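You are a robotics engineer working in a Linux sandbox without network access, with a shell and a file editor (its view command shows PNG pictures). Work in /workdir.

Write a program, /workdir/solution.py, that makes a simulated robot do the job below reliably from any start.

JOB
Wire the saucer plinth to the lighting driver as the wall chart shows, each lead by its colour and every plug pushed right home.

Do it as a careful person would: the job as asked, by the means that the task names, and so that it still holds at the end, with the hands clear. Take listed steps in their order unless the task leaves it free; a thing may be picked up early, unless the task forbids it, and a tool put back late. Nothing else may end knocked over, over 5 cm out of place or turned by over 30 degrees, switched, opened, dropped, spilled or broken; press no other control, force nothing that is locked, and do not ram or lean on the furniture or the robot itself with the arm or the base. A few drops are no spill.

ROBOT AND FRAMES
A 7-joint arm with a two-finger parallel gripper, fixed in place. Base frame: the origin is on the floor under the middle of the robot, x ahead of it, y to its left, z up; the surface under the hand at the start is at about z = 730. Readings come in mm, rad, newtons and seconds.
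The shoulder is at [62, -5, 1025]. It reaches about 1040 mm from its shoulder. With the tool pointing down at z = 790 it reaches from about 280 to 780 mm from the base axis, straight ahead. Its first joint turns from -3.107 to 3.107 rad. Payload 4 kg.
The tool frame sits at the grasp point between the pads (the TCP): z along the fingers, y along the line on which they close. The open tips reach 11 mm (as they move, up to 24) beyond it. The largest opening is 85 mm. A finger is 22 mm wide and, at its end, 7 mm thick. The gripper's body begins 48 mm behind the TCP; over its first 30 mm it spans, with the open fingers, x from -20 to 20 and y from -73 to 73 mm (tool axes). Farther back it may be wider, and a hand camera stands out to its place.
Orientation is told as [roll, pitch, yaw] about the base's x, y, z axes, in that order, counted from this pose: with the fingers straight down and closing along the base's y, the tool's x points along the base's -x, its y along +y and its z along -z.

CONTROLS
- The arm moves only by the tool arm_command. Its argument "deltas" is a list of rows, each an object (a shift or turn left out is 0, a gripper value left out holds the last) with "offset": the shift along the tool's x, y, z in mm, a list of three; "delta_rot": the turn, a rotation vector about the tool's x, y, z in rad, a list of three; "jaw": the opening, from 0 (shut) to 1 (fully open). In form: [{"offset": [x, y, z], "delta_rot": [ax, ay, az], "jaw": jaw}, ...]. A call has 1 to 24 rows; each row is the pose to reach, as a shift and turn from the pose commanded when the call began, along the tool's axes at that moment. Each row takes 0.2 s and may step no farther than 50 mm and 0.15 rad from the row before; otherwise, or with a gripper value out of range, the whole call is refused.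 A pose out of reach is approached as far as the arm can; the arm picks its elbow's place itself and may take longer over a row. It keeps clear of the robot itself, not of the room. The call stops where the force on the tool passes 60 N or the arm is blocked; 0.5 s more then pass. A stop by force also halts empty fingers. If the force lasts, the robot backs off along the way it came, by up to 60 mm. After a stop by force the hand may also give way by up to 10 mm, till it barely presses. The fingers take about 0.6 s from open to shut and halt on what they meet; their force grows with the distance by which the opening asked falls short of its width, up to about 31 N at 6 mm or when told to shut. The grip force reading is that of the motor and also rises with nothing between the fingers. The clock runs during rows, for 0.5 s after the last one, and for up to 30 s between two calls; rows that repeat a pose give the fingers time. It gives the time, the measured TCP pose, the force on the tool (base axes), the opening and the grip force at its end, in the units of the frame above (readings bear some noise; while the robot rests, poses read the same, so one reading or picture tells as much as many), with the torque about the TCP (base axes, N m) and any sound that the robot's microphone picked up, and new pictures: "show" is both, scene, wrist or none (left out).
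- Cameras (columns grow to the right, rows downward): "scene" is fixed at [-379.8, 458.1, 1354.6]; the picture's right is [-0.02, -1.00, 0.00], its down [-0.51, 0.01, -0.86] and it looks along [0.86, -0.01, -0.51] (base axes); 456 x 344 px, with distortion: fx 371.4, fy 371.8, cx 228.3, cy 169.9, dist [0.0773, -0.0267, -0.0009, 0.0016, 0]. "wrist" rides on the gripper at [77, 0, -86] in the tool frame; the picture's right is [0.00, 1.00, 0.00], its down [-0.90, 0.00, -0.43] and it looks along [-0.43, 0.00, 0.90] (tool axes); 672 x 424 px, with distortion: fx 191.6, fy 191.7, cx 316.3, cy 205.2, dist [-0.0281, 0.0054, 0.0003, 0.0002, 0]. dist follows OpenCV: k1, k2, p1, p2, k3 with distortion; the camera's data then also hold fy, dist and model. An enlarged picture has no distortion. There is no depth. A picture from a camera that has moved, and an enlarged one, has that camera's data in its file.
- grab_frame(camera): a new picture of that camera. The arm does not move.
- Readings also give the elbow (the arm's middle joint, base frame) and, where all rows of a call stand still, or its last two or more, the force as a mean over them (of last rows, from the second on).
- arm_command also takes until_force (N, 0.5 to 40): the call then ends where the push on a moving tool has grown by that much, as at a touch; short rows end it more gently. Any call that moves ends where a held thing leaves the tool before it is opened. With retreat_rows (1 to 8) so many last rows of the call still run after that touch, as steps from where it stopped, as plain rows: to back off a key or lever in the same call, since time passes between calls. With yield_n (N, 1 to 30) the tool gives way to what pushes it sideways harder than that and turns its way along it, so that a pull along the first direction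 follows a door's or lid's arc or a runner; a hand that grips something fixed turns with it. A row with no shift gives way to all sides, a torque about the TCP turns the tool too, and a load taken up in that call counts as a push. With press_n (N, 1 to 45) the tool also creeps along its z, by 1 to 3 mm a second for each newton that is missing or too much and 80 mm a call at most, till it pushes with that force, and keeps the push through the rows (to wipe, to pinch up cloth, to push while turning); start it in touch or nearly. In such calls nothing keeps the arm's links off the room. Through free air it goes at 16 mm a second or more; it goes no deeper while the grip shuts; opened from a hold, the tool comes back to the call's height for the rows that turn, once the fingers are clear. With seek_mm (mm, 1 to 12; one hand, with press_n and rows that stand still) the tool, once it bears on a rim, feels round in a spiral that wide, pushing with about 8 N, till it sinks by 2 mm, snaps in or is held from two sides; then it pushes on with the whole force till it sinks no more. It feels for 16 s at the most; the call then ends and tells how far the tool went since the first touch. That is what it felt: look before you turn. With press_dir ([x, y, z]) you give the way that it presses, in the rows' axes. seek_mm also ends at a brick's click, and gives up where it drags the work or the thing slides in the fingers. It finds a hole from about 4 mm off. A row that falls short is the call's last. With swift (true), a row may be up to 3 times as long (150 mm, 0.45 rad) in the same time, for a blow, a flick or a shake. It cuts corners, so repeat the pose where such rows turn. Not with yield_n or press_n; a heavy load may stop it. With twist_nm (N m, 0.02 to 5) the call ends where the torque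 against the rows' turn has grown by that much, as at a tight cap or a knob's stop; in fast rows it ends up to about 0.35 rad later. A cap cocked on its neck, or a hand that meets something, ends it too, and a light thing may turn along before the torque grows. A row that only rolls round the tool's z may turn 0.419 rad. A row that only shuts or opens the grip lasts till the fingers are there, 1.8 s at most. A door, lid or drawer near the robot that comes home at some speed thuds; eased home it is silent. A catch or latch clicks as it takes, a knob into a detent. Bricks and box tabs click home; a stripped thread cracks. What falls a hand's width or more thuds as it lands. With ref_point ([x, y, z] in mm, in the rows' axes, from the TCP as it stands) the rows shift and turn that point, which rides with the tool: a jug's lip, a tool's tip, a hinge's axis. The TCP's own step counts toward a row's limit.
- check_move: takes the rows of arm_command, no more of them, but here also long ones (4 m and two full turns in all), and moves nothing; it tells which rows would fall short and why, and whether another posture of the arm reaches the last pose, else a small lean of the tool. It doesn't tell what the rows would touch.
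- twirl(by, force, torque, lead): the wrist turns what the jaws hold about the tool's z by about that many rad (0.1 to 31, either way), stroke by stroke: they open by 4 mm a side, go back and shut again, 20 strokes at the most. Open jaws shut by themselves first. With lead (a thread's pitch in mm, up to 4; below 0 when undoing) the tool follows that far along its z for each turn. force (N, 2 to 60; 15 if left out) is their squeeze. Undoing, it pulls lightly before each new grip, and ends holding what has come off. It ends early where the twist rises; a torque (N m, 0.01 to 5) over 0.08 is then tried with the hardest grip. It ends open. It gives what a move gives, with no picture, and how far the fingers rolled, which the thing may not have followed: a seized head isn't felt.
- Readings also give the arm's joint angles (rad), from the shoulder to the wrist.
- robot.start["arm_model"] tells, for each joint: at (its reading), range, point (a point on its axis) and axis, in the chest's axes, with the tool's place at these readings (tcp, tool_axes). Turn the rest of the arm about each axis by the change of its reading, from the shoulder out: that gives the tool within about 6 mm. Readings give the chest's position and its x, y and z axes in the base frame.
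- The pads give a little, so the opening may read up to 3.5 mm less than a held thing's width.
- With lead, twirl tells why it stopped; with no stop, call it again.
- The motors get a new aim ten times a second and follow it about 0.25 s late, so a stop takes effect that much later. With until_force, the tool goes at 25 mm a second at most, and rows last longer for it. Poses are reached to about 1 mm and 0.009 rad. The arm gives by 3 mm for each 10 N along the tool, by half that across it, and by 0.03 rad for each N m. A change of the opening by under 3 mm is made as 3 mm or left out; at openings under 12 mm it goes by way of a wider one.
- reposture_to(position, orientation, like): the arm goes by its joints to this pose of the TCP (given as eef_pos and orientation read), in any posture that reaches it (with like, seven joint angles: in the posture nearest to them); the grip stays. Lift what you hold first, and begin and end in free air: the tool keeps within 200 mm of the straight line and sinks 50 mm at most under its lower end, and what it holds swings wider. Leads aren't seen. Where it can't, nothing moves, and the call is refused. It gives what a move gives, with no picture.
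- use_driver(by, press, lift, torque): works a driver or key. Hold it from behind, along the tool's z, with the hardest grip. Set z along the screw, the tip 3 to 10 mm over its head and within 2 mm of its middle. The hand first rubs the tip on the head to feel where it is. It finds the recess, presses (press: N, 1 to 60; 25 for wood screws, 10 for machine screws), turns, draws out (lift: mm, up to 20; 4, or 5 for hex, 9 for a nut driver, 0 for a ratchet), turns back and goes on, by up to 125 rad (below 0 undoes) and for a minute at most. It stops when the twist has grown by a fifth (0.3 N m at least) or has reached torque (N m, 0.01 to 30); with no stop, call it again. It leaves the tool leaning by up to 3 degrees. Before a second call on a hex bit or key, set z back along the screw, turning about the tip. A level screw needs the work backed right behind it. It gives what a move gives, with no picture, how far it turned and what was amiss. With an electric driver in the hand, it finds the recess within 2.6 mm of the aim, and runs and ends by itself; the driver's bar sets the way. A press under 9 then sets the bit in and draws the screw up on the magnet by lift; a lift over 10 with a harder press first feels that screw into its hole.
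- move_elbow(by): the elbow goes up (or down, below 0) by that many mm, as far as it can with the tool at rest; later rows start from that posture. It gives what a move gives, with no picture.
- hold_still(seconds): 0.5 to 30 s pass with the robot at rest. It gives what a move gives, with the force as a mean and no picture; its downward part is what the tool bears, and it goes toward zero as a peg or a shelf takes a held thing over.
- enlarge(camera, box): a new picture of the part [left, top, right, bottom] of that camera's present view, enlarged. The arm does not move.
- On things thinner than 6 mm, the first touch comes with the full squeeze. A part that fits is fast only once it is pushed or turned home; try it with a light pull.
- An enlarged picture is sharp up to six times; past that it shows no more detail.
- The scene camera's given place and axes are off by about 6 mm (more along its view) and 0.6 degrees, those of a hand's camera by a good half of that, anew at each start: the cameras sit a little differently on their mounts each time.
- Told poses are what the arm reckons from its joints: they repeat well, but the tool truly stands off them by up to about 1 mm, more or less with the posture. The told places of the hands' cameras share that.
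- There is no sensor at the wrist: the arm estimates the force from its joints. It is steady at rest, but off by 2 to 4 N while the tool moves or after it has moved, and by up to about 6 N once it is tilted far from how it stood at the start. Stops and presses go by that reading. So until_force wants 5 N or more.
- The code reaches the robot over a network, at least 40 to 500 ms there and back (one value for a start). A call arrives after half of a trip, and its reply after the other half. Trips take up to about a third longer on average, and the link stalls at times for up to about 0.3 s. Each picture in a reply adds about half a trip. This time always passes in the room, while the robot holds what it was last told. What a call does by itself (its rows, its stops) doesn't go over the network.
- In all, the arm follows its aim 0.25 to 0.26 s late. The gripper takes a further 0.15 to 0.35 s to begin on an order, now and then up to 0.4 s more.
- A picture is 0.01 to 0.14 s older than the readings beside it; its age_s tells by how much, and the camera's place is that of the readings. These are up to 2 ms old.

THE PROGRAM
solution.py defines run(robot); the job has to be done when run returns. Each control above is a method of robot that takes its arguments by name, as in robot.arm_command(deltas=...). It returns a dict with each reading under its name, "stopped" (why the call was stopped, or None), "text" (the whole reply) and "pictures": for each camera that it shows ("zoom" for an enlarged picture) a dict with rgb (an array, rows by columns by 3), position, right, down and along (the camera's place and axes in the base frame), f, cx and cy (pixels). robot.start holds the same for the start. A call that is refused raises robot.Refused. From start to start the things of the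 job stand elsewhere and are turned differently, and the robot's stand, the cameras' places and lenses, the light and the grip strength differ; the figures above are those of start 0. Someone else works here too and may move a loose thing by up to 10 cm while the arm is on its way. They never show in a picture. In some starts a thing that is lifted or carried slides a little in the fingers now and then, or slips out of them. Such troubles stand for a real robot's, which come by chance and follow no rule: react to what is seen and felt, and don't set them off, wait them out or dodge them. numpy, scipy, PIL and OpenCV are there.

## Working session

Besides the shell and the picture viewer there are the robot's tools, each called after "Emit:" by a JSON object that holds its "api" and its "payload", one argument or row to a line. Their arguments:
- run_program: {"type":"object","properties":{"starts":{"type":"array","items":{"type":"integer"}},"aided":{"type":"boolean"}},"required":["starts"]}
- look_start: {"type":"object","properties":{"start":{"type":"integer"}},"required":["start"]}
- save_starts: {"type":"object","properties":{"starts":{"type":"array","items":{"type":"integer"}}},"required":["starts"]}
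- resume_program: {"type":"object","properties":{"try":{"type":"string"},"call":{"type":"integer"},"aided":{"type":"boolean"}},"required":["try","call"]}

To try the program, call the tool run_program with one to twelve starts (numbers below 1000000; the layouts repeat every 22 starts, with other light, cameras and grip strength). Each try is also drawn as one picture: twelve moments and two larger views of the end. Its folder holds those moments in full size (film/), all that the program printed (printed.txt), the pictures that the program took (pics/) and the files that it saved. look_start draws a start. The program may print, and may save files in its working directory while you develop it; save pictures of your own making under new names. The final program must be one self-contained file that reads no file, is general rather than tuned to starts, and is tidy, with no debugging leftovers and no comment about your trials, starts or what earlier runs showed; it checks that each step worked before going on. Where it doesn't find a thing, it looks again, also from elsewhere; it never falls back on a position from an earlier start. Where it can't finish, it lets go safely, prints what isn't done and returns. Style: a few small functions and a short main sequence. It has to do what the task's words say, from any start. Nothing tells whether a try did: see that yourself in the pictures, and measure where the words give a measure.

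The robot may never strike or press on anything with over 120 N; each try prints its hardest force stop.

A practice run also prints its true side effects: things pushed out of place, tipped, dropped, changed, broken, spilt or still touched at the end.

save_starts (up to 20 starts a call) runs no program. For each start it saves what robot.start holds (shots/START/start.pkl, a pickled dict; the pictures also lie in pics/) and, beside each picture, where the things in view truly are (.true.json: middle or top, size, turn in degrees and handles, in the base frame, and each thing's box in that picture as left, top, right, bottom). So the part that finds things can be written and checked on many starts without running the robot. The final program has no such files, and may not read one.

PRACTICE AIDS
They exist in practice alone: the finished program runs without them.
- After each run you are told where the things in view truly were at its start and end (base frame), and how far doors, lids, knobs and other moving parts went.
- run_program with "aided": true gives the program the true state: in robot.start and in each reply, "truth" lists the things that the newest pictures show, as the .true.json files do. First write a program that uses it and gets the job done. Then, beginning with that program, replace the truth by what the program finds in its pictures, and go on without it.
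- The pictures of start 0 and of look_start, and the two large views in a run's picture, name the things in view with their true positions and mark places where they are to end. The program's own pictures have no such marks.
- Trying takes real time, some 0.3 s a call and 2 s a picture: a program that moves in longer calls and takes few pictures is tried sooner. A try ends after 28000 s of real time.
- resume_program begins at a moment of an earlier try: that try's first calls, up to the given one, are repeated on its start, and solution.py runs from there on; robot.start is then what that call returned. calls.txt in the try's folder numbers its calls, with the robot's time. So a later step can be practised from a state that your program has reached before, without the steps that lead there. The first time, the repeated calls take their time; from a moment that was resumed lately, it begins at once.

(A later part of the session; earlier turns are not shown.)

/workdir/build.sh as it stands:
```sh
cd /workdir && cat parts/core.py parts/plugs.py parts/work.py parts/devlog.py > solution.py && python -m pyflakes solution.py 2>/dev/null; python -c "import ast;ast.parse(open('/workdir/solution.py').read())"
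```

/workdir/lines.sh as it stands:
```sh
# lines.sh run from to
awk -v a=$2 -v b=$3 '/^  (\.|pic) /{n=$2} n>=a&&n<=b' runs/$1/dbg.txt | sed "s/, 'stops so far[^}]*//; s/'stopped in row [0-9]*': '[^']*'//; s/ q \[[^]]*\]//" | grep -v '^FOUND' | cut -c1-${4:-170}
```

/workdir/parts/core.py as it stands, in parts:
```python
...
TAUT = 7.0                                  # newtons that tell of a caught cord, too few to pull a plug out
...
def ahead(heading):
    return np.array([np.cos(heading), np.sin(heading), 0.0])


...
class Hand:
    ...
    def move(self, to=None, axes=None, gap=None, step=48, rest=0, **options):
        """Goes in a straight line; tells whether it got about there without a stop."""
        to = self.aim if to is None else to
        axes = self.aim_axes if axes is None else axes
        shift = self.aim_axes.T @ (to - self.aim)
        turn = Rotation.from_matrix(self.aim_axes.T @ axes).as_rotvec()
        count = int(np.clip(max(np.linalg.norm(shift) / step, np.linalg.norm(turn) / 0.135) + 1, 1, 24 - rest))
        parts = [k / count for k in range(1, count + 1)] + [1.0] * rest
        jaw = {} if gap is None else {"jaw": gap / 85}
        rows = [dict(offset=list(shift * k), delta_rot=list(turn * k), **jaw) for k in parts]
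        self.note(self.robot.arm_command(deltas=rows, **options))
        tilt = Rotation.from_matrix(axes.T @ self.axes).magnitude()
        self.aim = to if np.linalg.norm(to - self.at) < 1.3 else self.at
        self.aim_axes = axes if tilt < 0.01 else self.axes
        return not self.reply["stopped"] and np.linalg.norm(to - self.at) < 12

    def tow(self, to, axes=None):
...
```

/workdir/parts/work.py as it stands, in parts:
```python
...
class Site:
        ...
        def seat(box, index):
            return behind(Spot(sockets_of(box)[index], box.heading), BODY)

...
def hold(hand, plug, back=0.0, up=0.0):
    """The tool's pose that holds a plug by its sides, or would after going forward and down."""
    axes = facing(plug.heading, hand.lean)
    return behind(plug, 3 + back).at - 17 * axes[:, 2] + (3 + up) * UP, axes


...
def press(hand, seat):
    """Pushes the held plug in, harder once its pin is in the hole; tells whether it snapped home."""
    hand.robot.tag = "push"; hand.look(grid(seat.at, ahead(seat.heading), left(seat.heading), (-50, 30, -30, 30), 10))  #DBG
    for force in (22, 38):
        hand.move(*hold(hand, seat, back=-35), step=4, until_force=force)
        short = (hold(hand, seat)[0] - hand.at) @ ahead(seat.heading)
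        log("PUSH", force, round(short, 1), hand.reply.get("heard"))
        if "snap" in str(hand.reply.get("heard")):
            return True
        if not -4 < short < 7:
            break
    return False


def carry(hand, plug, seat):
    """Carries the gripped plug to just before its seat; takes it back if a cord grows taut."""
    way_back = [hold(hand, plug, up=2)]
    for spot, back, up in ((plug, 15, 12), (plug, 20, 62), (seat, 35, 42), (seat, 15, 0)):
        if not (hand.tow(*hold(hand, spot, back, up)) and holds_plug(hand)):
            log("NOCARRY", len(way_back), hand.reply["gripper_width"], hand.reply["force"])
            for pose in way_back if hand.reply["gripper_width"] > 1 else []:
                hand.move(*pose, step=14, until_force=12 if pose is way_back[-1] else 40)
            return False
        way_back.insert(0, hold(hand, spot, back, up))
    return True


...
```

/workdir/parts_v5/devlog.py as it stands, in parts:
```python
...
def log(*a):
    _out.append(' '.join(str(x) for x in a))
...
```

View /workdir/my/m.png

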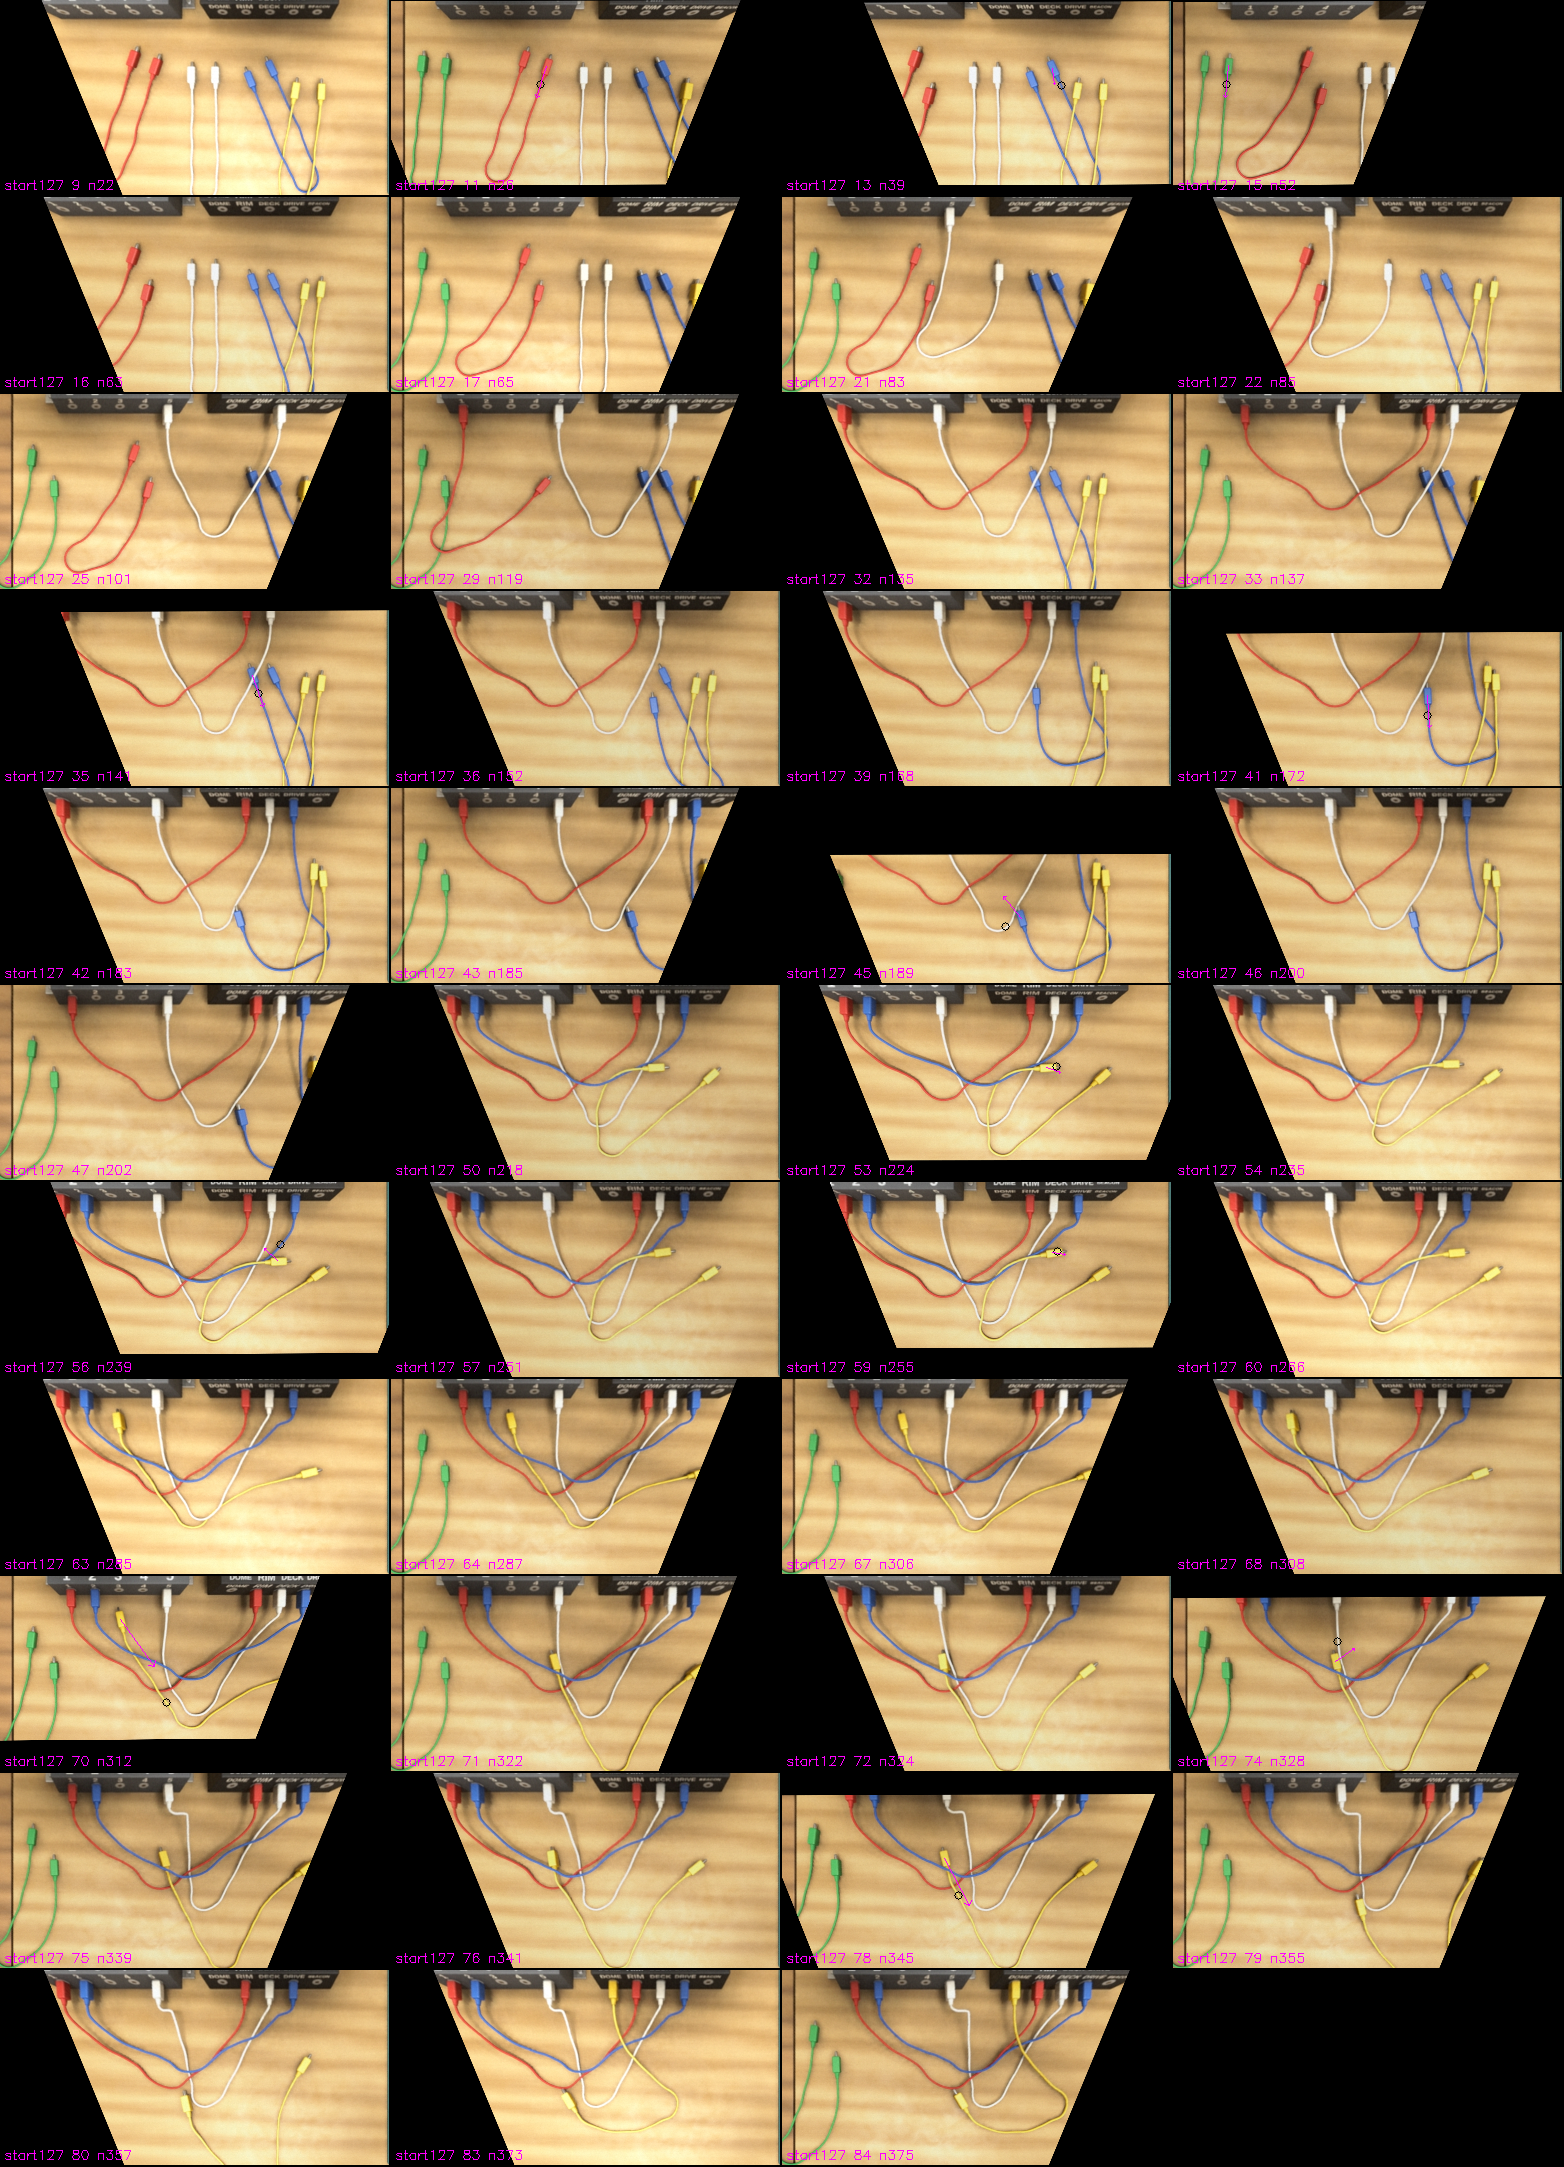

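```bash
cd /workdir; cat > solution.py <<'E'
import numpy as np
from scipy.spatial.transform import Rotation
def run(robot):
    r=robot.start
    axes=Rotation.from_euler("xyz", r["orientation"]).as_matrix() @ np.diag([-1.,1,-1])
    h=r["orientation"][2]; f=axes.T@np.array([np.cos(h),np.sin(h),0])
    p0=np.array(r['eef_pos'])
    def say(r): print((axes.T@(np.array(r['eef_pos'])-p0))@f, np.array(r['eef_pos'])-p0, r['force'], r.get('heard'), r['time_s'], r['text'][:300].split('time_s')[0], {k:v for k,v in r.items() if 'seek' in k or 'felt' in k})
    say(robot.arm_command(deltas=[dict(offset=list(f*4*k)) for k in range(1,9)],until_force=8))
    r=robot.arm_command(deltas=[dict(offset=[0,0,0])]*2,press_n=28,seek_mm=6,press_dir=list(f)); say(r); print(r['text'][-600:])
    robot.enlarge(camera='wrist',box=[260,200,372,270])
E
sh lines.sh 016_start127 275 281 150; sh lines.sh 015_start117 775 778 150
```

```text
  . 275 602.0 [189.9, 604.3, 818.2] [-0.002, -0.204, 0.785] F [0.3, -0.2, 0.4] w 13.1 44.0  
  . 276 605.5 [204.2, 617.8, 776.9] [-0.002, -0.204, 0.784] F [0.1, 0.1, 1.3] w 12.9 43.4  
  pic 277 zoom push index 62
  . 278 608.4 [210.4, 625.4, 777.1] [-0.005, -0.196, 0.783] F [1.0, 1.3, 1.9] w 12.9 43.4 {'stopped': 'stopped in row 7: the force on the tool changed
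PUSH 22 4.7 None
  . 279 610.7 [212.4, 627.2, 776.9] [-0.016, -0.177, 0.789] F [0.9, 1.4, 1.5] w 12.9 44.5 {'stopped': 'stopped in row 7: the force on the tool changed
PUSH 38 2.0 None
LAID
  . 280 612.6 [195.4, 610.2, 776.7] [-0.002, -0.194, 0.782] F [0.5, 0.3, 1.2] w 12.9 44.0  
  . 281 614.3 [190.9, 604.9, 756.9] [0.002, -0.201, 0.782] F [1.5, 0.8, 0.6] w 12.9 43.6  
  . 775 1375.0 [529.6, 344.5, 776.6] [-0.009, -0.209, 0.014] F [-0.7, 0.6, 0.6] w 12.8 42.9 {'stops so far': '1'} 
  pic 776 zoom push index 170
  . 777 1377.1 [537.8, 344.3, 777.1] [-0.009, -0.203, 0.016] F [-3.5, -0.4, 1.9] w 12.8 42.6 {'stopped': 'stopped in row 7: the force on the tool chan
PUSH 22 7.0 None
  . 778 1379.2 [538.7, 344.2, 777.8] [-0.021, -0.178, 0.016] F [-6.4, -3.1, 6.2] w 12.8 42.8 {'stopped': 'stopped in row 7: the force on the tool chan
PUSH 38 6.1 None
LAID
```

Emit:
{"api": "resume_program", "payload": {
  "try": "016_start127",
  "call": 276
}}

```text
start 127: the program ran to its end; ended at 626 s after 3 calls; force stops 0; side effects: lt yellow a is still touched; picture: runs/017_start127/film.png
truly, at the start (base frame, mm): green lead middle [-15.0, 599.0, 733.0]; green plug middle [68.0, 692.0, 736.0], turned -51.0 degrees; green plug middle [93.0, 661.0, 736.0], turned -51.0 degrees; red lead middle [94.0, 504.0, 733.0]; red plug middle [196.0, 575.0, 736.0], turned -64.0 degrees; red plug middle [213.0, 539.0, 736.0], turned -64.0 degrees; white lead middle [173.0, 385.0, 732.0]; white plug middle [246.0, 486.0, 736.0], turned -45.0 degrees; white plug middle [274.0, 457.0, 736.0], turned -45.0 degrees; blue lead middle [285.0, 290.0, 733.0]; blue plug middle [311.0, 411.0, 736.0], turned -23.0 degrees; blue plug middle [349.0, 398.0, 736.0], turned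 -20.0 degrees; yellow lead middle [269.0, 253.0, 734.0]; yellow plug middle [351.0, 343.0, 736.0], turned -55.0 degrees; yellow plug middle [381.0, 311.0, 736.0], turned -48.0 degrees; crew cabin middle [-59.0, 752.0, 775.0], turned -45.0 degrees
truly, at the end (base frame, mm): green lead middle [-39.0, 598.0, 733.0]; green plug middle [68.0, 692.0, 736.0], turned -51.0 degrees; green plug middle [58.0, 628.0, 736.0], turned -42.0 degrees; red lead middle [201.0, 516.0, 742.0]; red plug middle [164.0, 686.0, 756.0], turned -44.0 degrees; red plug middle [372.0, 478.0, 756.0], turned -46.0 degrees; white lead middle [244.0, 449.0, 739.0]; white plug middle [272.0, 578.0, 756.0], turned -45.0 degrees; white plug middle [398.0, 451.0, 756.0], turned -47.0 degrees; blue lead middle [247.0, 487.0, 747.0]; blue plug middle [191.0, 659.0, 756.0], turned -44.0 degrees; blue plug middle [425.0, 424.0, 756.0], turned -46.0 degrees; yellow lead middle [215.0, 447.0, 738.0]; yellow plug middle [214.0, 628.0, 759.0], turned -45.0 degrees; yellow plug middle [365.0, 322.0, 736.0], turned -117.0 degrees; crew cabin middle [-59.0, 752.0, 775.0], turned -45.0 degrees
7.777376070030661 [5.1 5.9 0.4] [-0.7, -0.1, 1.1] None 607.3  {}
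9.261804533863828 [5.9 7.2 0.7] [-6.3, -3.8, 0.4] None 624.8  {}
time_s: 624.8
eef_pos: [210.0, 625.1, 777.4]
orientation: [-0.023, -0.19, 0.792]
force: [-6.3, -3.8, 0.4]
mean force: [-4.64, -5.7, 1.16]
ft_torque: [0.11, 0.23, 0.27]
gripper_width: 12.9
grasp_force: 44.1
joint angles: [1.084, 1.07, -0.674, 1.23, -2.257, -0.995, -1.14]
elbow: [237.9, 320.9, 1230.1]
joints allow a turn about the tool's z of: [2.269, -4.363]
the tool went since the first touch: [0.8, 1.1, 0.0]
chest position: [-0.2, -0.1, 1024.8]
chest axes: [[1.0, 0.0, 0.0002], [0.0, 1.0, 0.0001], [-0.0002, -0.0001, 1.0]]
```

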